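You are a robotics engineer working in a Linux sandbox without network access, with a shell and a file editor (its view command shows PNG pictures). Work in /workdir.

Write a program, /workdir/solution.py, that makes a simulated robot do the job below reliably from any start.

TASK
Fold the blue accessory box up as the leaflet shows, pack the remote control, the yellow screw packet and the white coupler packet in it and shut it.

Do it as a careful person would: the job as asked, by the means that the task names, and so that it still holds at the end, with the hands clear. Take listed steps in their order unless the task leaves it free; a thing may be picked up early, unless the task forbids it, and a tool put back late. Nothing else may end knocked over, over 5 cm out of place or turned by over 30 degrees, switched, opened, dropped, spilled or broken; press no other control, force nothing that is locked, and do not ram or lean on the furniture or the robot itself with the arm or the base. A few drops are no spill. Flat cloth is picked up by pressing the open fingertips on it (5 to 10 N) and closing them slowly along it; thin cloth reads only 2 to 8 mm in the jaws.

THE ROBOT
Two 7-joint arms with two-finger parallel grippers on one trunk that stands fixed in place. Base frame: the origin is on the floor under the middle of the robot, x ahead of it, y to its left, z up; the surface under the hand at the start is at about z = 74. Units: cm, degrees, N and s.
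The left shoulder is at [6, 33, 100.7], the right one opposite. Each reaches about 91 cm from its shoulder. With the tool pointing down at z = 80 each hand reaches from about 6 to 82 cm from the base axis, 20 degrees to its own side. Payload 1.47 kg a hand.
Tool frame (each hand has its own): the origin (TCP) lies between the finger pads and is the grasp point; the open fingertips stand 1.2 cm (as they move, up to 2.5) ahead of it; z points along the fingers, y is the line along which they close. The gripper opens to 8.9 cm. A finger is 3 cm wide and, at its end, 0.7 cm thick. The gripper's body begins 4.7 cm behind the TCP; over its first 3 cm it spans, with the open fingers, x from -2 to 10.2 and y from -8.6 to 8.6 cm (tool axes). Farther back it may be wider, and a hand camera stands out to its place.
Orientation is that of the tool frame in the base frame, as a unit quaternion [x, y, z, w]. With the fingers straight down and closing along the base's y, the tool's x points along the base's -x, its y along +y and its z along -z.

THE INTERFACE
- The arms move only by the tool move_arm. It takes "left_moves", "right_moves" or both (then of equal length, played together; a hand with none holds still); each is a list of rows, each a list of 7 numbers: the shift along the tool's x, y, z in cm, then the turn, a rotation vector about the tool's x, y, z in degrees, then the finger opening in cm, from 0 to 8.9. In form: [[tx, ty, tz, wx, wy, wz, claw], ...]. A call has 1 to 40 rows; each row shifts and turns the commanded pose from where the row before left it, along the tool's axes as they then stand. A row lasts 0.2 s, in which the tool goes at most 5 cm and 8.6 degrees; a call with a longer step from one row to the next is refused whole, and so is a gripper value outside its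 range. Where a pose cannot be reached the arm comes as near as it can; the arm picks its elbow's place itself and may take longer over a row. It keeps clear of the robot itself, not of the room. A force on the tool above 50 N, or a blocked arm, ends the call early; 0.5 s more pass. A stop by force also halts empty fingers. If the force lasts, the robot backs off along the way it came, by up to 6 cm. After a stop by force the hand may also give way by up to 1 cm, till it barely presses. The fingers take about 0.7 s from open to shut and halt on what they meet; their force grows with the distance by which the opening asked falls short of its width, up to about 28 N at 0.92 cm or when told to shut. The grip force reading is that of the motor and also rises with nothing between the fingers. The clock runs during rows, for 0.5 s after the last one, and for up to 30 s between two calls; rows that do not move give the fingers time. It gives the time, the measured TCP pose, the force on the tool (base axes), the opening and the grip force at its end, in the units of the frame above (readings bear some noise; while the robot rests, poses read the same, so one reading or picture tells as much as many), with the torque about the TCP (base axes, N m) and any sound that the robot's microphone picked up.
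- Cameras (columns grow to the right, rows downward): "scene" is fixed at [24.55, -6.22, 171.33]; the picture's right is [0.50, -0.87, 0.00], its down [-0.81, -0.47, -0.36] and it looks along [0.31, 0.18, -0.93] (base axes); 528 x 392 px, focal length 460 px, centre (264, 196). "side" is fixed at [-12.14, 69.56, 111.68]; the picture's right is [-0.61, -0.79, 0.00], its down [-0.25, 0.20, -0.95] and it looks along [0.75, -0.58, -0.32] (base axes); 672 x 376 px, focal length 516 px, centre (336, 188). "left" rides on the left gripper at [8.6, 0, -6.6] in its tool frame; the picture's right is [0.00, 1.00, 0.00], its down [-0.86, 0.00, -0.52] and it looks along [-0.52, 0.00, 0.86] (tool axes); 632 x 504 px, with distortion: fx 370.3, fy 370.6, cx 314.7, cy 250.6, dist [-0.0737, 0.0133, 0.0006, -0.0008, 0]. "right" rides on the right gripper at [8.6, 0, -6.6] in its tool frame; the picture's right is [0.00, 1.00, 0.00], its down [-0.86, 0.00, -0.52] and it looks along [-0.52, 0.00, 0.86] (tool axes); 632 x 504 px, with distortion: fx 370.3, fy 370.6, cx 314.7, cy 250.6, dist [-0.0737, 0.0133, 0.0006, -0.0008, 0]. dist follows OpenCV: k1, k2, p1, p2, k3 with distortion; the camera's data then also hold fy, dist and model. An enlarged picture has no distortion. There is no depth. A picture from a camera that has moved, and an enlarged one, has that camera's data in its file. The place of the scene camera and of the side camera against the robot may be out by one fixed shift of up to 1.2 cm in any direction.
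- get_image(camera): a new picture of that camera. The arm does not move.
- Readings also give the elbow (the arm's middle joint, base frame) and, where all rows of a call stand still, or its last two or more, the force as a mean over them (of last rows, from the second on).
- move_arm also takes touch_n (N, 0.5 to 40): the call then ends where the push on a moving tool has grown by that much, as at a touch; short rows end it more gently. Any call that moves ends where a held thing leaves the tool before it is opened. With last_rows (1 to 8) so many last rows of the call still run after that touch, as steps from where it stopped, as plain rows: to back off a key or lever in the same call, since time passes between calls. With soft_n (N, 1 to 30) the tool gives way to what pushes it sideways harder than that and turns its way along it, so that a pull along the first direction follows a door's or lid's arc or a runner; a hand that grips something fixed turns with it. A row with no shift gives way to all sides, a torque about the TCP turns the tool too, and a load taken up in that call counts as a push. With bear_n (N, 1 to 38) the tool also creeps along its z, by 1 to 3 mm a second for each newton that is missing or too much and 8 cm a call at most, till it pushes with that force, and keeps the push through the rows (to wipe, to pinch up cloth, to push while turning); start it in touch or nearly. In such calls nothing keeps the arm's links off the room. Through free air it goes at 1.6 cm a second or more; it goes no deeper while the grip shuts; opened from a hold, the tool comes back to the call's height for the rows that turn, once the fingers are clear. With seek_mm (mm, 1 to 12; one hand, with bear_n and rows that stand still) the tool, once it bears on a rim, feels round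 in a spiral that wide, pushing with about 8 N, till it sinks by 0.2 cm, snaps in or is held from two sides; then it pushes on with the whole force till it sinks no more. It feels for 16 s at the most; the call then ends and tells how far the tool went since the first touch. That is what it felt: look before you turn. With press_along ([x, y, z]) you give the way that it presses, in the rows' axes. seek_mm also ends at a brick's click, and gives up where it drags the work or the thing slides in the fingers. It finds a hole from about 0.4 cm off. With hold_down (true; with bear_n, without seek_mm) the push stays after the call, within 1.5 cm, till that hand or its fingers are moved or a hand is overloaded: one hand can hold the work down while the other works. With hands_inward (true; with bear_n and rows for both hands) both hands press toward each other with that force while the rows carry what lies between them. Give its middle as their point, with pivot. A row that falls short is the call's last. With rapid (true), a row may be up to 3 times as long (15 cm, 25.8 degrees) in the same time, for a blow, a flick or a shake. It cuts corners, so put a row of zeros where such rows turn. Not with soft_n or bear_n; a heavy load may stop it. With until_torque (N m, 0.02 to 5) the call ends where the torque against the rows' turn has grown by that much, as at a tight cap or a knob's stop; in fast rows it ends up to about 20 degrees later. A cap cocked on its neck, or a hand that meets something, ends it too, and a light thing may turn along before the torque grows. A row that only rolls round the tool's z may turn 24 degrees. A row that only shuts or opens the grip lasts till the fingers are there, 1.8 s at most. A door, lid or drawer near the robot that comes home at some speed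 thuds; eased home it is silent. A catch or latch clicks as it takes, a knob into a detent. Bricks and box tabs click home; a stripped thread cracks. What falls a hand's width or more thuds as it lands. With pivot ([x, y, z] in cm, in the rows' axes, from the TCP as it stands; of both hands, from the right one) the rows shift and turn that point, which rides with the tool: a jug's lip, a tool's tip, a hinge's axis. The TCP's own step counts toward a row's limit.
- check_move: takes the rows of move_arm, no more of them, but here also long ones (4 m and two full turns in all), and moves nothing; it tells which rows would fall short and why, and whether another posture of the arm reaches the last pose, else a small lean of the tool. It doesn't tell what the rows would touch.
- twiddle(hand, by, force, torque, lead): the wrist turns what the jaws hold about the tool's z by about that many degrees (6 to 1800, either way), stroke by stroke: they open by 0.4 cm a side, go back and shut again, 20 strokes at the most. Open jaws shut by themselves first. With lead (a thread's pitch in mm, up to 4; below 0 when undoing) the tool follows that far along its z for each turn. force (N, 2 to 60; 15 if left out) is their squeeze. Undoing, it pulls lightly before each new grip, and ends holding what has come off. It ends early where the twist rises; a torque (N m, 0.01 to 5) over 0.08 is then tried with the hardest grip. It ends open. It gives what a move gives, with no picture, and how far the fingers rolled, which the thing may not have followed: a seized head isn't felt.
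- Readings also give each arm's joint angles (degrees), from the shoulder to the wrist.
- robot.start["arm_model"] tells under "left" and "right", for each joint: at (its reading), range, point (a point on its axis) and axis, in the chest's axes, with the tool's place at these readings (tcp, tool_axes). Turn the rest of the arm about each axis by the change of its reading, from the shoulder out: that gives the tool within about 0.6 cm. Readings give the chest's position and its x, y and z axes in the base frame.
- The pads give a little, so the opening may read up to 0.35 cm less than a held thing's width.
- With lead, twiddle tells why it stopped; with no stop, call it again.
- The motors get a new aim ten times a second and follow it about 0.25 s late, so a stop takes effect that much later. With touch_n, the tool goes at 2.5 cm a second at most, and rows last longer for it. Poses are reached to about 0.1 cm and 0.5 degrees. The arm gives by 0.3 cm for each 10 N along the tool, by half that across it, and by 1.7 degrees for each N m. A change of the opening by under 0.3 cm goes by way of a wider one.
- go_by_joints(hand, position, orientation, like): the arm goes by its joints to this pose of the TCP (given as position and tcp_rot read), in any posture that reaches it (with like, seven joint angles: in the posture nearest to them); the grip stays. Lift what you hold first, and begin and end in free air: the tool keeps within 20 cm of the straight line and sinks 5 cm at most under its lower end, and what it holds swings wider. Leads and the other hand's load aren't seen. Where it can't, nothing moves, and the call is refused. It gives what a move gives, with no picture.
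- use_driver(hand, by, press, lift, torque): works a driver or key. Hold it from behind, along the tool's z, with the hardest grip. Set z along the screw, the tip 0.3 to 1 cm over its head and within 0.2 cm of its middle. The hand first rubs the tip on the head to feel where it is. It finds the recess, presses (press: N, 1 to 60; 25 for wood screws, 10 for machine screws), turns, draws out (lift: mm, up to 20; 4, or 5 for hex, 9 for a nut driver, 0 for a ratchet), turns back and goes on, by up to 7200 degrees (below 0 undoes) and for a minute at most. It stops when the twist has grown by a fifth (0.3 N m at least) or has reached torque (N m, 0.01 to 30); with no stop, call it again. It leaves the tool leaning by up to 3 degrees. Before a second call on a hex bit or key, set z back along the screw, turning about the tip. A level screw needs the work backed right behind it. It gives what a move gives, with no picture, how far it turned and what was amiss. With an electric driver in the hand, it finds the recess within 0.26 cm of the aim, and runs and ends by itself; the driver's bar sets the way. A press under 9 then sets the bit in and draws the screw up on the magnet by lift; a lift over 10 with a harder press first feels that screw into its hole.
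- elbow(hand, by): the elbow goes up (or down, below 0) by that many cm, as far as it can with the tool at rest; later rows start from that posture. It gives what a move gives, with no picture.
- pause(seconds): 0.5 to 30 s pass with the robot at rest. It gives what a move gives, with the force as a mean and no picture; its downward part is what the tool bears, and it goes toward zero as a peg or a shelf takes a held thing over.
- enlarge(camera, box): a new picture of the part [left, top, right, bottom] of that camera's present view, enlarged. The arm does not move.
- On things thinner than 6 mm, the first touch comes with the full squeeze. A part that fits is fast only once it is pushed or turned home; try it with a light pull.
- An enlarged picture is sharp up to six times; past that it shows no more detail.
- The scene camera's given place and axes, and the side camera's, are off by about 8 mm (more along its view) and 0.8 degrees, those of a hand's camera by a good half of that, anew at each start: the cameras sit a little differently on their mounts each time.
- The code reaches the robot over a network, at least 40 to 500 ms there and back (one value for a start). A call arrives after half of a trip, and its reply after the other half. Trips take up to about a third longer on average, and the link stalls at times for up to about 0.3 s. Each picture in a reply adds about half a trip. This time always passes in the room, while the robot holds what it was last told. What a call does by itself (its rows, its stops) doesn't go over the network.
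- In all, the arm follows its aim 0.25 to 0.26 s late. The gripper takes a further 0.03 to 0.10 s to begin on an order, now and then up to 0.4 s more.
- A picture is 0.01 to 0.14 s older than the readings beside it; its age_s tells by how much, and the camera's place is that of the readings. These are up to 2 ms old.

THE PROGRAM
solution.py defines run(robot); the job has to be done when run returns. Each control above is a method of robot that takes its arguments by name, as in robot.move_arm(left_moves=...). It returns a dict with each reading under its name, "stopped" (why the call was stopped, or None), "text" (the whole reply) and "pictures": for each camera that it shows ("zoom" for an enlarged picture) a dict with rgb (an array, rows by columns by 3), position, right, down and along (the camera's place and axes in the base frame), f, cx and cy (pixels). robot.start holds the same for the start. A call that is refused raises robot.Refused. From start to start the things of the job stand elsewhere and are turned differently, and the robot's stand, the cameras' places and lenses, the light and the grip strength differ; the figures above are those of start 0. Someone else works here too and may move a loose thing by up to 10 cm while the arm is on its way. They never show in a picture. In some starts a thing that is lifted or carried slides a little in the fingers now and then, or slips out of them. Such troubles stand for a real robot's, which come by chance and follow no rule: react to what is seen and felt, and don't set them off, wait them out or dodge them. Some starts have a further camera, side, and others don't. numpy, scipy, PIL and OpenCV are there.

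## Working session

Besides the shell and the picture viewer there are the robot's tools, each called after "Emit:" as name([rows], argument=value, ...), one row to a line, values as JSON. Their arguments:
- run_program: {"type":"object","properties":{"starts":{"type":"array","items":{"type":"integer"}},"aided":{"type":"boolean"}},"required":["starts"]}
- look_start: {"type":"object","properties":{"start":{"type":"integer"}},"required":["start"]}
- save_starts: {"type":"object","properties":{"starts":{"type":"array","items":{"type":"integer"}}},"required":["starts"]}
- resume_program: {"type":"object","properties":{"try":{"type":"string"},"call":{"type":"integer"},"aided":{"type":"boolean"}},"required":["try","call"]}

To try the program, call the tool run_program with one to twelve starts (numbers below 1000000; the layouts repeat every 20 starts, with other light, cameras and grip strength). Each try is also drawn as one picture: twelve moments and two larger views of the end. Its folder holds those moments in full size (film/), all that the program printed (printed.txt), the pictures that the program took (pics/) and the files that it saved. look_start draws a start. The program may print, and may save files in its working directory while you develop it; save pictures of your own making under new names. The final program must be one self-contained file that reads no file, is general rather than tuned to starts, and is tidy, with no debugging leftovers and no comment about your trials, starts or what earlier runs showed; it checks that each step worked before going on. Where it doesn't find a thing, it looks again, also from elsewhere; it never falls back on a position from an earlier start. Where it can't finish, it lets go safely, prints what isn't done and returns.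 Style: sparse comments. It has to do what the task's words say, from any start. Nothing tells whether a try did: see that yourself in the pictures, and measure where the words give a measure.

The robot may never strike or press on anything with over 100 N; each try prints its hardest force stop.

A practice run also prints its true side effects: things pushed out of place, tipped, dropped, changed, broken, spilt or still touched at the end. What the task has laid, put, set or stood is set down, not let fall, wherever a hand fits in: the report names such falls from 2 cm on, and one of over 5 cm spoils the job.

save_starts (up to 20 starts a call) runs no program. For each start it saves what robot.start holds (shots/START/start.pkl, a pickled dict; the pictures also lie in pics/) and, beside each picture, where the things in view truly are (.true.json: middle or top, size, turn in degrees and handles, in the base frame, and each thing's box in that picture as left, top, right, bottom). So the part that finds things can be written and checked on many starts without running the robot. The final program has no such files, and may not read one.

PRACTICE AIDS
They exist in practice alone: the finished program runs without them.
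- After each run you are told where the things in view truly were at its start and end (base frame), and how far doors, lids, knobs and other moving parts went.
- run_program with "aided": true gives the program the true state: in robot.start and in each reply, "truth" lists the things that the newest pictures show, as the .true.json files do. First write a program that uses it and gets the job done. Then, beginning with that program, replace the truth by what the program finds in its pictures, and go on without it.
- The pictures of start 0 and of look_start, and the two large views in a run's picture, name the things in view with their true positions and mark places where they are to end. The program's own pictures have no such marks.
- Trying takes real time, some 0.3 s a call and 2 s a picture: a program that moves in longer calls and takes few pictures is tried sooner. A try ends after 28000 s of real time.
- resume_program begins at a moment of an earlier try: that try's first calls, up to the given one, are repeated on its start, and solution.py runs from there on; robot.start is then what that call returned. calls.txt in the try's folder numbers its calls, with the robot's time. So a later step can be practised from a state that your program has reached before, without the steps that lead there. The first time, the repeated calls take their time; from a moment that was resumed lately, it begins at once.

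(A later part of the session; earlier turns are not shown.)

```bash
cd /workdir && wc -l p3.py && sed -n 1,420p p3.py
```

```text
654 p3.py
class Job(Arms):
    def __init__(self, robot):
        super().__init__(robot)
        self.seen, self.goods, self.locked = Tracker(), {}, []
        self.scene = View('scene', robot.start['pictures']['scene'])

    def note(self, *a): pass

    def view(self, camera):
        return View(camera, self.robot.get_image(camera=camera)['pictures'][camera])

    def close_up(self, points):
        px = self.scene.project(points, self.seen.offset(self.scene))[0]
        box = np.clip([px.min(0) - 14, px.max(0) + 14], [[0, 0], [40, 40]], [self.scene.size - 40, self.scene.size])
        return View('scene', self.robot.enlarge(camera='scene', box=[int(x) for x in box.ravel()])['pictures']['zoom'])

    def adopt(self):
        self.origin, self.axes = np.array([*self.seen.state[:2], TABLE]), rot(Z, self.seen.state[2])

    def look(self, *hands, check=(), guesses=({},), views=()):
        """Fits the box to new pictures. The panels to check may stand at any angle; of the guesses, the best is taken."""
        seen, before = self.seen, self.seen.state.copy()
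        views = [*views, self.close_up(seen.card.points(before)), *[self.view(HAND[s]) for s in hands]]
        spread = np.r_[1.5, 1.5, 3, np.where(before[3:], 8, 2)]
        spread[[seen.index(panel) for panel in self.locked]] = 0
        fits = []
        for afresh in (False, True):
            for guess in guesses:
                seen.state = before.copy()
                seen.set(guess)
                if not afresh or seen.search(views[-1]):
                    fits.append((seen.fit(views, spread, 2 if afresh or guess else 1.5), seen.state))
            if afresh or max(share for share, _ in fits) > 0.45:
                break
            views.append(self.view('scene'))
        seen.state = max((state for _, state in fits), key=lambda state: seen.share(views, state))
        for panel in check:
            seen.sweep(views, panel, range(0, 125, 3))
        if check:
            seen.fit(views, spread, 0.6)
        self.adopt()
        self.note('look', views, [*check, *guesses[0]])
        return np.linalg.norm(seen.state[:2] - before[:2])

    def survey(self):
        """Finds the flat blank and calibrates the cameras on it."""
        for s in (1, -1, 1):
            with suppress(self.robot.Refused):
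                self.home(s)
        spread = np.r_[3, 3, 5, np.zeros(len(self.seen.card.names))]
        for attempt in range(3):
            self.seen.state[:2] = 42, 16
            scene = self.view('scene')
            if not self.seen.search(scene):
                self.free({s: moved(self.at(s), du=-5, dv=6 * s) for s in HAND})
                continue
            self.seen.fit([scene], spread, 2.5)
            self.adopt()
            views = [self.close_up(self.seen.card.points(self.seen.state))]
            for s, target in ((1, (6, 7, 0)), (-1, (-2, -11, 0))):
                for az in (450, 270):
                    self.free({s: peek(np.array(target), mirror(az, s), (0, 0), 32)}, step=4.5)
                    views.append(self.view(HAND[s]))
                self.park(s)
            share = self.seen.fit(views, spread, 3, calibrate=True)
            self.adopt()
            self.note('survey', views, ())
            if share > 0.6:
                return
        raise GiveUp('the flat box was not found')

    def spot_goods(self, names):
        view = self.close_up(np.array([[x, y, TABLE] for x in (35, 88) for y in (-34, 22)]))
        for name in names:
            self.goods.pop(name, None)
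            place = self.seen.find(view, name, (62, -6), 36, [TABLE + 1])
            if place is not None:
                self.goods[name] = place
        self.note('goods', [view], names)

    def pry(self, s, edge, inward, radius, az, lean, force, top):
        """Bends a flat panel up by the friction of the shut fingers on its edge, and lets it spring back."""
        def corner(a, deep, z=0.0):
            p = np.array([*edge, z]) + radius * inward + (radius - deep) * (sin(a) * Z - cos(a) * inward)
            return pose(p + 1.1 * sin(np.hypot(*lean)) * Z, az, lean, 0, inward, FINGER)

        start = corner(0, -0.7, 0.45)
        self.free({s: [moved(start, z=max(8, self.at(s)[2])), moved(start, z=3), start]})
        self.bear(s, 4, -Z, rows=8)
        z, deep = self.at(s)[2] + 0.03 - corner(0, 0)[2], 0.1
        for _ in range(4):
            deep += 0.3
            self.go({s: corner(0, deep, z)}, step=0.3, rest=2)
            push = -self.force(s) @ inward - 0.4 * self.force(s)[2]
            if push > 2.5:
                break
        deep += (force - push) / STIFF
        path, a = [corner(0, deep, z + 0.1)], 0
        while a < top:
            a += np.degrees(np.interp(radius * sin(a), [0, 1, 2], [0.25, 0.4, 0.6]) / radius)
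            path.append(corner(a, deep, z + 0.1))
        self.go({s: path})
        self.note('pried', s)
        self.free({s: [corner(0.8 * top, deep), corner(0.6 * top, -0.3), corner(0.4 * top, -1.5)]}, step=1)

    def front_wall(self):
        v, side = -7, -15
        hinge = np.array([-HALF_U, v, 0.15])

        def under(a, out=0.0):
            q = pose(hinge + rot(Y, a) @ [-FRONT_H - out, 0, -0.15], 90, (-10, side), 0, X, RIB)
            return drawn_back(q, np.interp(a, [20, 60], [-1.5, -2]))

        def push(a, r=5.5):
            return pose(hinge + rot(Y, a) @ [-r, 0, -0.15], 90, (-12, side), 0, X, FINGER)

        for force in (12, 13, 15, 17):
            self.free({-1: pose([-15, v, 12], 90, (0, side)), 1: pose([3.5, v + 4, 14], 360, gap=8)}, step=4.5)
            self.look()
            self.hold_down(1, 4.0, v + 4, 360, 8, brace=(-6, 0))
            if self.look(-1) < 1:
                if self.seen['front'] < 14:
                    self.pry(-1, (-HALF_U - FRONT_H, v), X, FRONT_H, 90, (0, side), force, 50)
                    self.seen['front'] = 21
                    self.look(-1, check=['front'])
                if self.seen['front'] > 14:
                    a = min(self.seen['front'], 45)
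                    path = [under(a, 1), under(a)] + [under(b, -0.3) for b in np.linspace(a, 62, 4)[1:]]
                    self.go({-1: path}, step=0.7)
                    self.go({-1: [push(a) for a in (80, 92, 105, 118)]}, step=1, rest=2)
                    self.note('front over', -1)
                    self.free({-1: [push(a) for a in (105, 90, 70, 55)] + [moved(push(55), du=-1, dv=-4, z=14)]})
                    self.seen['front'] = 65
            self.lift_off(1)
            self.look(-1, check=['front'])
            if self.seen['front'] > 50:
                return
            self.lift_off(-1)
        raise GiveUp('the front wall did not come up')

    def pinches(self, s):
        return 0.08 < self.opening(s) < 0.6

    def pinch_front(self, s):
        """Takes hold of the front wall and stands it upright, unless the hand has it already."""
        for _ in range(5):
            if self.pinches(s):
                return
            if self.at(s)[2] < 9:
                self.let_go(s)
                self.park(s)
                self.look(check=['front'])
            q = pose([-HALF_U, s * 3, 3.4], 180 + 270 * s)
            wide = moved(q, du=-np.interp(self.seen['front'], [65, 90], [1.8, 1]), gap=7.5)
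            self.free({s: [moved(wide, z=max(12, self.at(s)[2])), moved(wide, z=11)]})
            if self.look(s) < 1 and self.go({s: wide}, touch_n=12):
                self.go({s: [moved(q, du=-0.4, gap=2.5), q]}, step=0.5, rest=3)
                self.note('pinched', s)
                if self.pinches(s):
                    self.seen['front'] = 90
                    return self.land(s)
        raise GiveUp('the front wall could not be gripped')

    def land(self, s):
        """Stands the held box on the table, wherever it now sits in the fingers."""
        q = self.at(s)
        self.go({s: moved(q, z=self.at(s, True)[2] + 0.3)}, rest=2)
        self.go({s: moved(q, dz=-2)}, step=0.15, touch_n=13)
        self.go({s: moved(q, z=self.at(s, True)[2] - 0.1)}, rest=1)
        self.note('landed', s)

    def carry(self, s, x, y, yaw):
        q, shift = self.at(s), self.local([x, y, TABLE])
        goal = moved(turned(q, np.zeros(3), Z, yaw - self.seen.state[2]), *shift)
        self.go({s: [moved(q, dz=0.3), moved(goal, dz=0.3), goal]}, step=2, turn=4)
        self.seen.state[:3] = x, y, yaw
        self.adopt()
        self.land(s)

    def bring(self, x, y, yaw):
        for _ in range(3):
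            self.pinch_front(1)
            self.carry(1, x, y, yaw)
            if self.pinches(1):
                return
        raise GiveUp('the box could not be moved')

    def tilt_front(self, s, *angles, **options):
        grip = self.at(s)
        z = tool_axes(grip[3], grip[4:6])[:, 2]
        self.go({s: [turned(grip, np.array([-HALF_U, 0, 0.15]), Y, a - 90 - np.degrees(np.arctan2(-z[0], -z[2]))) for a in angles]}, **options)
        self.seen['front'] = angles[-1]

    def back_wall(self):
        """With the back wall held flat, the floor is swung up and over it by the front wall."""
        front, back = np.array([-HALF_U, 0, 0.15]), np.array([HALF_U, 0, 0.15])
        beside = pose([10, -18, 15], 0, (0, -15))

        def swung(a, tilt=None):
            q = turned(grip, front, Y, np.interp(a, [70, 135], [0, 22]) if tilt is None else tilt)
            return moved(q, *(back + rot(Y, a) @ (front - back) - front))

        for _ in range(3):
            self.pinch_front(1)
            grip, rest = self.at(1), self.seen['back']
            if rest > 10:
                self.go({1: [swung(a) for a in np.linspace(0, rest + 12, 7)]}, step=1.5)
            self.free({-1: beside}, step=4.5)
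            self.hold_down(-1, 12, -5, 0, 0, beside[4:6], 20)
            self.go({1: [swung(a) for a in (*range(10, 81, 10), 90) if a > rest + 12 or rest <= 10]}, step=1.2)
            self.bear(1, 14, -Z, rows=7, hold_down=True)
            self.note('back 90', 1)
            sag = self.at(1) - swung(90)
            q = self.at(-1)
            self.free({-1: [moved(q, z=4), moved(q, du=3, dv=-10, z=15), moved(beside, 2, -14, 3)]})
            self.note('back free', 1)
            self.bear(1, 14, -Z, [swung(a) + sag for a in (96, 102)], rows=0, step=0.8)
            self.bear(1, 9, -Z, [swung(a) + sag for a in (107, 112)], rows=0, step=0.6)
            self.note('back 112', 1)
            rise = max(0, sag[2])
            self.go({1: [moved(swung(a), dz=rise) for a in (120, 128, 136)]}, step=0.8, rest=20)
            self.note('back over', 1)
            # On the way back the floor hangs free and is swung ahead, so that it lands on its underside.
            for way in (((124, 15), (112, 6), (100, -6), (88, -16)), ((75, -20), (60, -16), (45, -8), (30, 0), (15, 0), (0, 0))):
                self.free({1: [moved(swung(a, tilt), dz=rise + 1.2 * sin(a)) for a, tilt in way]}, step=2)
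            self.land(1)
            self.seen['back'] = 60
            self.look(1, -1, check=['back'])
            if self.seen['back'] > 55:
                self.pinch_front(1)
                self.tilt_front(1, 105, 120, 135, turn=5, rest=15)
                self.tilt_front(1, 120, 105, 90)
                return
        raise GiveUp('the back wall did not come up')

    def workplace(self, start):
        """Where both hands reach round the box, with its right side clear of the goods' board."""
        y, x = max(14, start[1] - 7), 43
        for name, (gx, gy, _, az) in self.goods.items():
            if gy < y:
                x = min(x, gx - 8.2 * abs(cos(az)) - 3.3 * abs(sin(az)) - 7.3)
        return max(x, start[0] - 8, 40), y, 0

    def walls(self):
        start = self.seen.state[:3].copy()
        self.front_wall()
        self.park(-1)
        if self.origin[0] > 45:
            self.bring(*(self.origin - self.axes[:, 0] * min(6.5, self.origin[0] - 43))[:2], self.seen.state[2])
        self.back_wall()
        self.park(-1)
        self.bring(*self.workplace(start))
        self.inspect(-1, 'back')

    def ear(self, s, wall, stands):
        """Pushes an ear in past square. stands: the wall's angle at first, halfway and at the end."""
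        back = wall > 0

        def push(a, stand=None, off=0.0):
            stand = stand or np.interp(a, [0, 45, 90, 150], [stands[1] - 5 * back, stands[1], stands[1] - 5 * back, stands[2]])
            up, inward = np.array([wall * cos(stand), 0, sin(stand)]), np.array([-wall * sin(stand), 0, cos(stand)])
            az = mirror(375 if back else 360, s)
            lean = (np.interp(a, [0, 15, 45], [0, -8, -15]), s * 52) if back else (-12 * (a > 40), 25 * s)
            x, y, _ = tool_axes(az, lean).T
            out = s * Y * sin(a) - inward * cos(a)
            p = [wall * HALF_U, s * 9.5, 0.15] + (np.interp(a, [0, 70], [3.4, 2.2]) + back * np.interp(stand, [65, 82], [1.8, 0]) * (a == 0)) * up
            p += np.interp(a, [30, 70], [4.4, 4]) * (s * Y * cos(a) + inward * sin(a))
            return pose(p + out * (off + 0.15 + 1.5 * abs(x @ out) + FINGER * abs(y @ out)), az, lean)

        start = push(0, stands[0], 1.0)
        self.free({s: [drawn_back(start, 15), start]})
        self.go({s: [push(a) for a in (*range(0, 151, 15), 162)]}, step=1.2, rest=8)
        self.note('ear over', s)
        self.free({s: [push(a) for a in (130, 110, 90, 70)] + [drawn_back(push(70), 12)]}, step=2)
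        self.seen[HAND[s] + (' back ear' if back else ' front ear')] = 88

    def nudge_back(self):
        """Lifts the back wall by the lid; it stays as far up as its crease lets it."""
        def behind(a, v=-11.5):
            return pose([HALF_U, v, 0.15] + 12.5 * (X * cos(a) + Z * sin(a)) + 1.7 * (X * sin(a) - Z * cos(a)), 0, (8, -50))
        self.free({-1: [behind(60, -21), behind(48, -21), behind(48)]})
        self.go({-1: [behind(a) for a in (60, 70, 80, 88, 94)]}, step=1.5, rest=6)
        self.note('nudged', -1)
        self.free({-1: [behind(84), behind(72), behind(62), behind(62, -22)]}, step=1)
        self.note('nudge off', -1)
        self.seen['back'] = 72

    def inspect(self, s, *check, **options):
        self.free({s: peek(np.array([-1, 9 * s, 4]), mirror(450, s), (0, 12 * s), 24, 0)}, step=4.5)
        self.look(s, -s, check=check, **options)

    def ears(self, s):
        names = HAND[s] + ' front ear', HAND[s] + ' back ear'
        for _ in range(3):
            if s < 0:
                self.pinch_front(1)
            else:
                self.park(1)
            front, back = self.seen['front'], self.seen['back']
            if self.seen[names[0]] < 75:
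                self.ear(s, -1, (front, front, front))
            if self.seen[names[1]] < 75:
                if s < 0:
                    self.nudge_back()
                self.ear(s, 1, (back, back + 3, back) if s > 0 else (65, 88, 65))
            if s < 0:
                self.land(1)
                self.nudge_back()
            self.inspect(s, *names)
            if min(self.seen[name] for name in names) > 75:
                return
        raise GiveUp(f'the {HAND[s]} ears did not stay in')

    def pinch_ears(self):
        """Pinches the tips of both right ears and draws them down to the floor, which stands both walls up."""
        corner = (rot(Y, 90 - self.seen['back']) @ [-5.63, 0, 0.43])[2] + 0.15
        grip = pose([0.5, -9.55, corner - 0.2], 180)
        self.park(-1)
        self.free({-1: [moved(grip, z=14, gap=3.5), moved(grip, gap=3.5)]}, step=4.5)
        self.go({-1: grip}, rest=6)
        self.note('ears pinched', -1)
        for force in (26, 32, 38):
            if self.at(-1)[2] > 0.6:
                self.bear(-1, force, [-0.15, 0, -1], rows=9)
                self.note('drag')
        self.reach_height(-1, self.at(-1)[2] + 0.4)
        self.tilt_front(1, 87.5)
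        self.note('eased')
        self.let_go(1, 4)
        self.seen.set({'front': 87, 'back': 87})
        self.inspect(1, 'front', 'back')

    def level(self):
        """Raises or lowers the pinched ears till both walls are just short of upright, where the side wall fits in."""
        for attempt in range(3):
            walls = np.array([self.seen['front'], self.seen['back']])
            if np.ptp(walls) > 7 or (abs(walls - 87) < 2.5).all() or abs(walls.mean() - 87) < 0.8 or attempt == 2:
                return (abs(walls - 87) < 3.7).all()
            self.reach_height(-1, self.at(-1, True)[2] + np.clip(5.6 * sin(walls.mean() - 87), -0.4, 0.4))
            self.note('levelled', -1)
            self.look(1, -1, check=['front', 'back'])

    def stand_walls(self):
        for _ in range(3):
            self.ears(-1)
            self.pinch_ears()
            if self.level():
                self.ears(1)
                if self.level():
                    return self.at(-1)
            self.let_go(-1, 3.5)
            self.park(-1)
            self.park(1)
            self.look(check=['front', 'back'])
        raise GiveUp('the front and back walls could not be stood upright')

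    def side(self, s, grip):
        """Raises the side wall, rolls its inner half over the ears and squeezes the tabs home."""
        roll, pivot = 15, np.array([0, -s * 10, 0])
        crease = np.array([0, s * HALF_V, 0.15])

        def finger(w, z, lean, gap=0.0, out=0.0, u=-2.3, forward=12):
            q = pose([u, s * (HALF_V + w), z + 1.5 * sin(forward)], mirror(360, s), (-forward, 0), gap, -s * Y, gap / 2 + out)
            return turned(q, np.array([0, s * (HALF_V + w), z]), -s * X, lean)

        def hook(r, a, lean, out=0.0):
            tip = pivot + rot(s * X, r) @ (crease - pivot) + (15.2 + out) * (s * Y * cos(a) + Z * sin(a))
            return finger(s * tip[1] - HALF_V - 3.2 * sin(lean), tip[2] - 3.2 * cos(lean), lean, 0, RIB, forward=12 * (1 - r / roll))

        def holder(r):
            return turned(grip, pivot, s * X, r)

        def squeeze(gap, z=1.05):
            return finger(0.15 - gap, z, 0, gap)

        self.free({-s: [holder(roll / 2), holder(roll)], s: moved(hook(roll, 6, 50, 5), z=20)})
        self.free({s: [hook(roll, 6, 50, 4), hook(roll, 6, 50)]})
        self.note('rolled')
        plan = [(roll, 24, 50), (11, 33, 48), (7, 43, 44), (3, 53, 38), (0, 62, 32)]
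        self.go({-s: [holder(r) for r, _, _ in plan], s: [hook(*p) for p in plan]}, step=1.5)
        self.note('side 60')
        self.go({s: [finger(2.5, 12, 30, 0, FINGER), finger(0, 12.6, 30, 2, FINGER), finger(-2.6, 11.7, 30, 5, FINGER),
                     finger(-4, 9.8, 26, 7, FINGER / 2), finger(-4.2, 8, 20, 7)]}, step=0.6)
        self.go({s: [finger(-4.3, 6.8, 14, 5.6), finger(-4.2, 5.2, 6, 4.6)]}, step=0.3)
        self.note('roll 120', s)
        self.clicks = 0
        self.go({s: [squeeze(3.6, 3.6), squeeze(3.5, 2), squeeze(3.3)]}, step=0.25, rest=2)
        for _ in range(3):
            self.go({s: [squeeze(2), squeeze(0.85)]}, step=0.25, rest=3)
            self.note('squeezed', s)
            if not self.clicks:
                self.go({s: moved(squeeze(0.85), dz=-0.9)}, step=0.15, rest=3, touch_n=30)
                self.note('pressed', s)
            self.free({s: moved(self.at(s), z=1.8, gap=0)})
            grip = self.at(s)
            if not self.clicks:
                self.go({s: moved(grip, gap=3)}, rest=4)
                self.note('relaxed', s)
            if self.clicks:
                self.go({s: grip}, rest=3)
                for panel, angle in {'outer': 90, 'rim': 83, 'inner': 97, 'front ear': 90, 'back ear': 90}.items():
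                    self.locked.append(f'{HAND[s]} {panel}')
                    self.seen[self.locked[-1]] = angle
                return grip
        raise GiveUp(f'the {HAND[s]} wall did not lock')

    def build(self):
        self.walls()
        grip = self.stand_walls()
        self.park(1)
        grip = self.side(1, grip)
        self.let_go(-1, 3)
        self.park(-1)
        self.side(-1, grip)
        self.let_go(-1, 3)
        self.park(-1)
        x, y = self.origin[:2]
        self.carry(1, x, min(27, max([y] + [g[1] + 23 for g in self.goods.values() if g[0] < x + 26])), 0)
        self.let_go(1, 3)
        self.park(1)
```

```bash
cd /workdir && sed -n 421,900p p3.py
```

```text
        self.look(check=['back'])

    def grip_for(self, name):
        centre, width = self.local(self.goods[name][:3]), GOODS[name][1]
        az = (self.goods[name][3] - self.seen.state[2] + 50) % 180 - 50
        away = (centre - self.local([6, -33, 0]))[:2]
        along, across = np.array([cos(az), sin(az)]), np.array([-sin(az), cos(az)])
        bank = np.clip(2.2 * (np.linalg.norm(away - 12 * along) - 67), 0, 15) * np.sign(away @ across)
        hold = (0.7 if 'remote' in name else 0.35) + 1.5 * sin(25)
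        return pose(centre + (hold + width / 2 * sin(abs(bank))) * Z, az, -25 * along - bank * across, width + 2), hold

    def round_wing(self, q):
        return [pose([-3, -26, 14], 0, (-25, 0), q[6]), moved(q, dv=min(0, -26 - q[1]), z=14), moved(q, z=14)]

    def search_for(self, name):
        self.park(-1)
        self.spot_goods([name])
        for spot in ((60, 2), (60, -20), (42, -8), (74, -10)):
            if name not in self.goods:
                self.free({-1: peek(self.local([*spot, TABLE]), 0, (-20, 0), 34)}, step=4.5)
                place = self.seen.find(self.view('right'), name, spot, 18, [TABLE + 1, TABLE])
                self.goods.update({} if place is None else {name: place})
        if name not in self.goods:
            raise GiveUp(f'the {name} was not found')

    def pick(self, name):
        width, near = GOODS[name][1], False
        for _ in range(8):
            if name not in self.goods:
                self.search_for(name)
            hover = moved(self.grip_for(name)[0], z=10, gap=8.9)
            self.free({-1: [moved(self.at(-1), z=14)] + self.round_wing(hover) * (not near) + [hover]}, step=4.5)
            view, before = self.view('right'), self.goods.pop(name)
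            place = self.seen.find(view, name, before, 13, [TABLE + 1, TABLE])
            self.note('found', [view], (name, place))
            near = place is not None
            if near:
                self.goods[name] = place
            if near and np.linalg.norm((place - before)[:2]) < 2.5:
                grip, hold = self.grip_for(name)
                self.free({-1: moved(grip, dz=2.5)})
                if self.go({-1: grip}, step=0.5, touch_n=12):
                    self.go({-1: moved(grip, gap=width - 1)}, rest=3)
                    self.note('gripped', -1)
                    if abs(self.opening(-1) - width) < 0.5:
                        return hold, 180 * round((place[3] - self.seen.state[2] - grip[3]) / 180)
                    self.free({-1: grip})
        raise GiveUp(f'the {name} could not be picked up')

    def slid(self, view, name, hold, flip):
        """How far along the box's depth the held thing's middle lies from the fingertips."""
        tip, az = self.at(-1)[:3] - hold * Z, self.seen.state[2] + flip
        starts = [self.origin + self.axes @ (tip + du * X) for du in np.arange(-3, 3.1, 1.2)]
        floors = starts[0][2] + np.array([-0.8, 0])
        place = np.array(max(self.seen.settle(view, name, *p, az, floors, 0.6, 3) for p in starts)[1:])
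        self.note('held', [view], (name, place, starts[0]))
        return self.local(place[:3])[0] - tip[0]

    def set_down(self, name, s):
        """Lays one of the goods along the box's depth; packets are pushed aside to make room in the middle."""
        width, v = GOODS[name][1], 2.4 * s
        hold, flip = self.pick(name)
        spot = pose([0.35, v, CARD + hold], 0, (-25, 0), width - 1)
        self.go({-1: self.round_wing(self.at(-1))[::-1] + [moved(spot, du=-1, z=13)]}, holding=True)
        for _ in range(3):
            if not (self.holds(width) and self.go({-1: moved(spot, du=-0.5, z=10.5)}, holding=True)):
                return
            view = self.view('right')
            self.look(views=[view])
            goal = moved(spot, du=np.clip(-self.slid(view, name, hold, flip), -3, 1))
            self.go({-1: moved(goal, z=10)}, holding=True)
            self.go({-1: moved(goal, dz=-0.4)}, step=0.4, touch_n=6, holding=True)
            self.note('down', -1)
            if self.at(-1)[2] < 5.5:
                break
        if self.holds(width):
            loose = moved(self.at(-1), dz=0.1, gap=width + 0.6)
            self.free({-1: [loose, moved(loose, dz=2.7)]}, step=1)
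            if s:
                start = pose([0.35, v - s * (width / 2 + FINGER + 0.6), 1.4], 0, (-25, 0))
                end = pose([0.35, s * (7.7 - width - FINGER), 1.4], 0, (-25, 0))
                self.free({-1: [moved(start, z=4), start, end, moved(end, dv=-0.5 * s)]}, step=1.5)

    def holds(self, width):
        return abs(self.opening(-1) - width) < 0.6

    def packed(self, name):
        q = moved(self.at(-1), z=14)
        self.free({-1: [q] + self.round_wing(q)[::-1] * int(q[0] > 4) + [pose([-3, -2, 13], 0, (-25, 0), 8.9)]})
        view = self.view('right')
        place = self.seen.find(view, name, self.origin, 9, [TABLE + CARD, TABLE + CARD + 1.6])
        self.note('stowed', [view], (name, place))
        return place is not None and (abs(self.local(place[:3])[:2]) < [4, 7.5]).all()

    def pack(self):
        self.spot_goods(GOODS)
        for name, s in zip(GOODS, (1, -1, 0)):
            for _ in range(4):
                self.set_down(name, s)
                if self.packed(name):
                    break
                del self.goods[name]
            else:
                raise GiveUp(f'the {name} did not get into the box')
        self.park(-1)

    def lid_hinge(self, stand):
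        return np.array([HALF_U + BACK_H * cos(stand), 0, 0.15 + BACK_H * sin(stand)])

    def flap(self, s, stand):
        up = X * cos(stand) + Z * sin(stand)
        crease = self.lid_hinge(stand) + LID * up
        grip = turned(pose(crease + [0, s * 4.5, 4.2], 180 + 270 * s, (0, s * 63)), crease, Y, 90 - stand)
        rest = max(0, self.seen['flap'])
        start = turned(grip, crease, -Y, rest)
        self.free({s: [drawn_back(start, 14, 6), moved(start, gap=6)]})
        self.go({s: start}, rest=3)
        self.note('flap held', s)
        self.go({s: [turned(grip, crease, -Y, a) for a in range(10, 111, 10) if a > rest]}, rest=2)
        self.go({s: [turned(grip, crease, -Y, a) for a in range(100, 59, -10)]})
        self.free({s: [moved(self.at(s), gap=3), drawn_back(self.at(s), 14, 3)]})
        self.seen['flap'] = 57

    def wing(self, s, stand):
        """Pushes a wing round and squeezes it towards the lid, so far that it springs back to square."""
        crease = self.lid_hinge(stand) + 7 * (X * cos(stand) + Z * sin(stand)) + s * 8.7 * Y
        az, lean = 180 + 90 * s, (0, s * 65)
        x = tool_axes(az, lean)[:, 0]

        def push(a, room=None, off=0.0):
            out = X * cos(a) + s * Y * sin(a)
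            p = crease + 4.3 * (s * Y * cos(a) - X * sin(a)) + (0.15 + off) * out
            p += (FINGER * max(0, cos(a)) * X + 1.5 * abs(x[1]) * s * Y)
            gap = 0 if room is None else crease[0] + 0.15 + room - p[0]
            return pose(p + gap / 2 * X, az, lean, gap)

        first = np.clip(self.seen[HAND[s] + ' wing'] - 15, 0, 60)
        self.free({s: [drawn_back(push(first, off=2), 10), push(first, off=2)]})
        self.go({s: [push(a) for a in np.linspace(first, 90, 7)]}, step=1.2)
        self.go({s: [push(90, 1.2), push(105, 1.2), push(120, 1), push(135, 0.5), push(150, 0), push(165, 0)]}, step=0.7, rest=5)
        self.note('wing over', s)
        self.free({s: [push(135, 0.5), push(110, 1.2), push(90, 1.2), drawn_back(push(90, 1.2), 10)]}, step=2)
        self.seen[HAND[s] + ' wing'] = 88

    def shut(self, s, stand, bend):
        """One finger takes the lid down, the other curls the flap in behind the front wall."""
        hinge = self.lid_hinge(stand) + s * 2 * Y

        def ray(a):
            return Z * cos(a) - X * sin(a)

        def claw(tilt, bend, d, room=0.0):
            lean, corner = 0.35 * max(tilt, 0), hinge + LID * ray(tilt)
            front = corner + d * ray(tilt + bend) + 0.15 * ray(tilt + bend - 90)
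            back = corner + 0.15 * ray(tilt - 90)
            back = back + ray(tilt) * ((front - back) @ ray(lean)) / cos(tilt - lean) + room * X
            return pose((front + back) / 2, 180 + 90 * s, (-lean, 0), np.linalg.norm(back - front))

        def press(tilt, gap):
            return pose(hinge + 8.5 * ray(tilt) + 0.15 * ray(tilt - 90), 180 + 90 * s, (-23, 0), gap, X, gap / 2)

        stop = pose([HALF_U + 1.75, -7 * s, 5.6], mirror(360, -s), (8, -40 * s))
        self.free({-s: [moved(stop, du=2, dv=-16 * s, z=20), moved(stop, du=2, dv=-10 * s, z=10), moved(stop, du=2), stop]})
        self.note('backed', -s)
        tilt = min(self.seen['lid'], 46)
        start = claw(tilt, 112, 5.3, 1.5)
        self.free({s: [moved(start, dv=12 * s, dz=11), moved(start, dz=11), moved(start, dz=6)]})
        self.go({s: [start, claw(tilt, 112, 5.3)]}, step=1)
        for tilts in ((5, 13, 20, 26, 32, 38, 44), (50, 55), (59, 62), (66, 72)):
            path = [claw(a, np.interp(a, [20, 45, 62, 72], [112, bend, bend, 110]), np.interp(a, [58, 70], [5.3, 3.8])) for a in tilts if a > tilt]
            self.go({s: path or self.at(s)}, step=0.8)
            self.note('lid', s)
        self.go({s: [press(a, 7) for a in (72, 78, 84, 89, 93)]}, step=0.8, rest=2)
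        self.note('lid down', s)
        self.free({s: [moved(self.at(s), du=-0.5, dz=2), moved(self.at(s), du=-1, z=20)], -s: [moved(stop, du=1.5), moved(stop, du=2, dv=-10 * s, z=14)]})

    def press_lid(self, s):
        """Presses the tucked lid level with the rims and feels whether it stays there."""
        spot = pose([-3.8, 0, 7.45], mirror(360, s))
        self.free({s: [moved(self.at(s), z=16), moved(spot, z=16), moved(spot, z=11)]})
        for _ in range(4):
            self.go({s: moved(spot, dz=0.4)}, step=0.2, rest=2, touch_n=3)
            self.note('lid felt', s)
            if self.at(s, True)[2] < 8 and self.force(s)[2] < 2:
                break
            self.go({s: spot}, step=0.2, rest=2, touch_n=22)
            self.reach_height(s, spot[2], 25)
            self.note('lid pressed', s)
            self.free({s: moved(spot, z=10)})
        else:
            raise GiveUp('the lid does not stay down')
        self.park(s)

    def crease_lid(self):
        """Folds the flap and the wings, while the other hand steadies the box by its front wall."""
        for _ in range(3):
            for s in (-1, 1):
                flap, wing = s < 0 and self.seen['flap'] < 48, self.seen[HAND[s] + ' wing'] < 84
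                if flap or wing:
                    self.pinch_front(-s)
                    if self.origin[1] > 16.5 and s < 0:
                        self.bring(self.origin[0], 15, -2)
                    if flap:
                        self.flap(s, self.seen['back'] - 1)
                    if wing:
                        self.wing(s, self.seen['back'] - 1)
                    self.park(s)
                    self.let_go(-s)
                    self.park(-s)
                    self.inspect(s, 'flap', HAND[s] + ' wing')
                    self.park(s)
            if self.seen['flap'] > 48 and min(self.seen['left wing'], self.seen['right wing']) > 84:
                return
        raise GiveUp('the flap and the wings did not stay folded')

    def close(self):
        self.look()
        for _ in range(3):
            self.crease_lid()
            self.shut(-1, 90, 120)
            self.park(-1)
            self.park(1)
            self.inspect(-1, guesses=[{'lid': 88, 'flap': 92}] + [{'lid': a, 'flap': 64} for a in (15, 30, 45, 60)])
            if self.seen['lid'] > 72:
                return self.press_lid(-1)
            self.park(-1)
        raise GiveUp('the lid did not shut')

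    def work(self):
        self.survey()
        self.spot_goods(GOODS)
        self.build()
        self.pack()
        self.close()
```

```bash
cd /workdir && cat tools/tg2.py; cat tools/dry.sh; ls runs | tail -30; nproc
```

```text
# goods finder on all recorded pictures; prints scores of true hits / misses
import sys; sys.path.insert(0,'/workdir/tools'); from rv import *
import multiprocessing as mp
def cases():
    for f in sorted(glob.glob('/workdir/runs/0*/rec.pkl')):
        run=f.split('/')[-2]
        if int(run[:3])<int(os.environ.get('FROM',44)): continue
        R=pickle.load(open(f,'rb')); seen=set()
        for i,r in enumerate(R):
            if r['tag'] in('goods','found','held','stowed'):
                pics=r['pics'] or R[i-1]['pics'][:1]; T=r['truth']
                for name in (r['extra'] or GOODS) if r['tag']=='goods' else [r['extra'][0]]:
                    if name in T:
                        k=(r['tag'],name,tuple(T[name]['centre']))
                        if k not in seen: seen.add(k); yield run,dict(r,pics=pics[-1:]),name
def one(c):
    run,r,name=c; T=tracker(r); v=views(r)[0]; t=r['truth'][name]; g=np.r_[t['centre'][:2],t['foot_top_z'][0],t['yaw']+90]; tag=r['tag']; t0=time.time()
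    if tag=='held':
        s0=r['extra'][2]; u=rot(Z,T.state[2])[:,0]; s0=s0+3*u; az=r['extra'][1][3]; az=T.state[2]+180*round((az-T.state[2])/180)
        F=sorted([T.settle(v,name,*(s0+du*u),az,s0[2]+np.array([-0.8,0]),0.6,3) for du in np.arange(-3,3.1,1.2)])[::-1]
        p=np.array(F[0][1:]); q=[F[0][0],max([f[0] for f in F if np.hypot(f[1]-p[0],f[2]-p[1])>0.8]+[0])]
    else:
        p=T.find(v,name,*{'goods':((62,-6),36,[75]),'found':(g[:2]+1,13,[75,74]),'stowed':(T.state[:2],9,[74.3,75.9])}[tag]); q=T.quality
    e=None
    if p is not None: e=p-g; e[3]=(e[3]+90)%180-90
    # a search for the thing where it is not
    return run,r['n'],tag,name[:3],e,np.array(q),t['tilt'],time.time()-t0
if __name__=='__main__':
    O=mp.Pool(2).map(one,list(cases())); S={}
    for run,n,tag,name,e,q,tilt,dt in O:
        bad=e is None or abs(e[:2]).max()>0.55 or abs(e[3])>5
        if bad: print('BAD',run,n,tag,name,e,q,tilt)
        else: S.setdefault((tag,name),[]).append([*q,np.hypot(*e[:2]),dt])
    for k,a in sorted(S.items()): a=np.array(a); print(k,len(a),'min %.2f med %.2f second max %.2f err max %.2f t %.1f'%(a[:,0].min(),np.median(a[:,0]),a[:,1].max(),a[:,2].max(),a[:,3].mean()))
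export OMP_NUM_THREADS=1 OPENBLAS_NUM_THREADS=1; J6=${J6:--99} python3 /workdir/tools/fake.py "$@" 2>&1 | grep -v '^[1-9][0-9]* t[0-9]* $' | cut -c1-${W:-220}
034_start0
035_start0
036_start0
037_start0
038_start0
039_start0
040_start0
041_start0
042_start0
043_start0
044_start0
044_start5
044_start9
045_start5
046_start0
046_start18
046_start5
046_start9
047_start0
047_start18
047_start5
047_start9
048_start0
048_start12
048_start14
048_start18
048_start2
048_start5
048_start7
048_start9
2
```

```bash
cd /workdir && cat runs/048_start5/dbg.txt | cut -c1-220 | head -150
```

```text
[17] survey: [34.3 21.6 21.5] sh[0.9 0.9 0.9 0.8 0.9] e[-0.04  0.06 -0.53]
[18] goods: yel e[-0.4 -0.1  0.  -0.5] whi e[-0.4 -0.   0.  -0.5] rem e[-0.2 -0.   0.  -0.5]
[20] look: [34.3 21.6 21.5] sh[0.5] e[-0.03  0.05 -0.53]
[25] look: [34.3 21.5 21.5] sh[0.6 1. ] e[-0.05  0.01 -0.49]
[30] pried: r[-11.7  -7.2   5.1] F[-16.  -4.   9.] g0.00 fw=42
[33] look: [34.4 21.5 21.9] sh[0.6 0.6] e[-0.04  0.01 -0.08] fw=17.2/17
[35] front over: r[-4.7 -6.9  4.8] F[-3.  1.  0.] g0.00 fw=115
   >> 37 stopped in row 3 (left hand): the held thing left the tool
[40] look: [34.3 21.5 21.9] sh[0.6 0.8] e[-0.04  0.01 -0.14] fw=58.5/58
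[45] look: [34.3 21.5 21.8] sh[0.8 0.7] e[-0.04  0.03 -0.16]
[47] pinched: l[-5.9  2.8  4. ] F[-1. -0.  9.] g0.24 25N fw=90
[50] landed: l[-6.1  3.   4. ] F[0. 0. 0.] g0.24 25N 
[56] back 90: l[ 6.8  3.1 16.2] F[-5.  6. 10.] g0.32 25N fw=8 bw=89 box[ 5.8  2.6 -0.8]
[57] back free: l[ 6.9  3.  15.6] F[-4.  4. 11.] g0.32 26N fw=28 riw=-3 bw=67 rwt=-4 row=-9 box[ 8.   3.2 -0.8]
[59] back 112: l[11.8  3.  16.1] F[-2. -5. 11.] g0.32 25N fw=18 bw=87 row=-12 box[10.3  4.2 -0.8]
[60] back over: l[16.4  3.2 11.9] F[-0. -0.  3.] g0.32 25N fw=-24 bw=135 box[9.9 4.3 0.2]
[65] landed: l[-6.2  3.   3.4] F[0. 2. 6.] g0.29 25N fw=90 bw=60 row=0
[68] look: [34.3 21.6 21.5] sh[0.7 0.5 0.7] e[ 0.05  0.06 -0.48] bw=60.4/60
[76] landed: l[-6.2  3.   3.4] F[-1. -0.  6.] g0.25 25N 
[80] look: [41.9 14.6 -0.4] sh[0.6 0.5 0.6] e[-0.13  0.01 -0.41] bw=61.4/61
[82] ear over: r[-3.2 -6.3  2.3] F[1. 0. 1.] g0.00 rfe=172 bw=63 riw=-0
[85] nudged: r[  7.  -11.5  12.6] F[ 0. -0.  0.] g0.00 bw=94 rfe=94
[86] nudge off: r[ 13.5 -21.9  10.4] F[1. 0. 0.] g0.00 bw=66
[88] ear over: r[ 4.9 -6.   3.2] F[-1. -0.  1.] g0.00 rbe=151 bw=55
[92] landed: l[-6.1  2.9  3.4] F[-1.  0.  3.] g0.25 24N bw=58 rbe=82
[94] nudged: r[  7.4 -11.3  12.8] F[ 0.  0. -0.] g0.00 bw=92
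[95] nudge off: r[ 13.8 -21.8  10.5] F[-0.  0.  0.] g0.00 bw=72 box[ 0.1 -0.   1.4]
[99] look: [42.  14.7 -0.2] sh[0.6 0.7 0.6] e[-0.02  0.11 -1.19] rfe=94.6/94 rbe=83.2/82
[103] ears pinched: r[ 0.  -9.6  1.8] F[-0. -1. -0.] g0.32 25N rfe=90 rbe=90 bw=71 box[ 0.  -0.1  1.2]
[104] drag: l[-6.1  2.8  3.3] F[3. 0. 2.] g0.34 25N r[ 0.1 -9.3  1.6] F[-4. -5. 22.] g0.39 25N rfe=93 fw=92 rbe=93 bw=72 box[ 0.  -0.   1.2]
[105] drag: l[-6.1  2.8  3.3] F[4. 0. 1.] g0.34 25N r[ 0.1 -9.2  1.5] F[-5. -7. 33.] g0.39 25N  box[-0.1 -0.   1.2]
[106] drag: l[-6.1  2.9  3.3] F[4. 1. 1.] g0.38 25N r[ 0.1 -9.1  1.1] F[-6. -9. 38.] g0.39 25N bw=76 box[-0.1 -0.   1.2]
[112] eased: l[-6.4  2.9  3.3] F[-3.  1.  5.] g0.30 25N r[-0.2 -9.6  1.5] F[ 2. -1.  0.] g0.30 25N fw=91
[117] look: [41.8 14.7 -0.5] sh[0.7 0.5 0.7] e[-0.03  0.13 -0.45] fw=88.2/91 bw=76.9/76 rfe=98.6/90
[123] look: [41.6 14.7 -0.5] sh[1.] e[-0.12  0.06 -0.53] fw=76.8/nan bw=70.6/nan
[126] look: [41.6 14.7 -0.5] sh[0.8 0.7] e[-0.08  0.06 -0.51]
[128] pinched: l[-6.   3.   3.3] F[-0.  0.  0.] g0.27 25N fw=89 bw=67
[131] landed: l[-6.2  2.9  3.3] F[-0.  1.  3.] g0.27 25N bw=66
[134] landed: l[-6.2  3.1  3.3] F[-1. -1.  2.] g0.27 25N 
[136] nudged: r[  7.1 -11.5  12.7] F[0. 0. 0.] g0.00 bw=92
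[137] nudge off: r[ 13.5 -22.   10.4] F[-0. -1.  0.] g0.00 bw=66
[141] look: [41.5 14.8 -0.9] sh[0.6 0.6 0.7] e[-0.07  0.09 -0.91] rfe=91.0/90 rbe=83.6/82
[145] ears pinched: r[ 0.6 -9.7  2.8] F[0. 0. 0.] g0.35 25N rbe=89 box[ 0.1 -0.1  0.9]
[146] drag: l[-6.1  3.   3.2] F[ 3. -0.  0.] g0.27 25N r[ 0.6 -9.   2.7] F[-4. -1. 23.] g0.38 25N fw=91 rfe=96 rbe=96 box[ 0.1 -0.1  0.9]
[147] drag: l[-6.1  3.   3.2] F[ 5. -1. -1.] g0.30 25N r[ 0.6 -8.8  2.5] F[-5. -1. 32.] g0.41 25N bw=68 box[ 0.1 -0.1  0.9]
[148] drag: l[-6.1  3.   3.3] F[ 6. -1. -1.] g0.30 25N r[ 0.4 -8.8  1. ] F[-6. -2. 35.] g0.43 26N fw=92 bw=81 box[-0.  -0.1  0.9]
[154] eased: l[-6.3  2.8  3.3] F[-2.  1.  4.] g0.31 25N r[ 0.1 -9.8  1.4] F[ 4. -1. -0.] g0.29 25N rfe=90 rbe=90 fw=90
[159] look: [41.4 14.8 -1.1] sh[0.6 0.5 0.7] e[ 0.05  0.05 -0.13] fw=87.6/90 bw=82.7/82 rbe=83.6/90 row=5.8/0
[160] levelled: r[ 0.2 -9.6  1.4] F[-0.  0.  0.] g0.26 26N 
[163] look: [41.3 14.7 -1.2] sh[0.6 0.5 0.7] e[-0.02  0.12 -0.16] fw=87.8/90 bw=83.2/82 rbe=83.6/90
[164] levelled: r[ 0.3 -9.6  1.3] F[ 0. -0.  0.] g0.26 25N 
[167] look: [41.3 14.6 -1.3] sh[0.7 0.5 0.7] e[ 0.02  0.01 -0.25] fw=87.9/90 bw=83.1/82 rfe=98.2/90 rbe=81.0/90! rwt=-4.7/0
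[173] look: [41.2 14.6 -1.2] sh[0.9] e[-0.14 -0.02 -0.23] fw=76.8/nan bw=71.5/nan
[176] look: [41.2 14.6 -1.2] sh[0.8 0.7] e[-0.1  -0.02 -0.21] rbe=93.2/83!
[178] pinched: l[-6.1  2.9  3.5] F[-0.  0.  0.] g0.30 24N fw=90 bw=68
[181] landed: l[-6.1  2.9  3.5] F[ 1. -1.  2.] g0.30 25N 
[184] landed: l[-6.1  2.9  3.5] F[-1.  0.  2.] g0.30 26N bw=66
[186] nudged: r[  6.9 -11.5  12.6] F[1. 0. 0.] g0.00 bw=92
[187] nudge off: r[ 13.7 -22.   10.5] F[-0. -1.  0.] g0.00 bw=67
[191] look: [41.1 14.7 -1.8] sh[0.6 0.7 0.6] e[-0.11  0.08 -0.76] rfe=90.9/90 rbe=83.5/82
[195] ears pinched: r[ 0.3 -9.5  2.7] F[-0. -1.  0.] g0.32 25N rbe=90 bw=64 box[ 0.1 -0.1  0.8]
[196] drag: l[-6.1  2.9  3.5] F[4. 1. 1.] g0.35 25N r[ 0.3 -9.   2.5] F[-4. -4. 23.] g0.41 26N rfe=95 fw=92 rbe=95 bw=66 box[0.  0.  0.8]
[197] drag: l[-6.1  2.9  3.4] F[5. 0. 0.] g0.35 25N r[ 0.3 -8.9  2.4] F[-5. -5. 32.] g0.41 26N  box[0.  0.  1.8]
[198] drag: l[-6.1  2.9  3.4] F[4. 0. 0.] g0.35 25N r[ 0.3 -8.9  1.5] F[-5. -6. 36.] g0.41 26N bw=74 box[0.  0.  1.8]
[204] eased: l[-6.3  2.8  3.5] F[-4.  1.  1.] g0.31 25N r[-0.1 -9.6  1.9] F[ 2. -0. -0.] g0.34 24N rfe=91 fw=91 rbe=91
[209] look: [40.8 14.6 -2.2] sh[0.7 0.5 0.7] e[-0.07  0.12 -0.2 ] fw=87.9/91 bw=75.6/74 rbe=83.5/90 rwt=-5.4/0
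[215] look: [40.7 14.6 -2. ] sh[0.8] e[-0.15  0.05 -0.98] fw=91.3/nan bw=69.7/nan
GIVEUP the front and back walls could not be stood upright
t 488.3 real 1013
```

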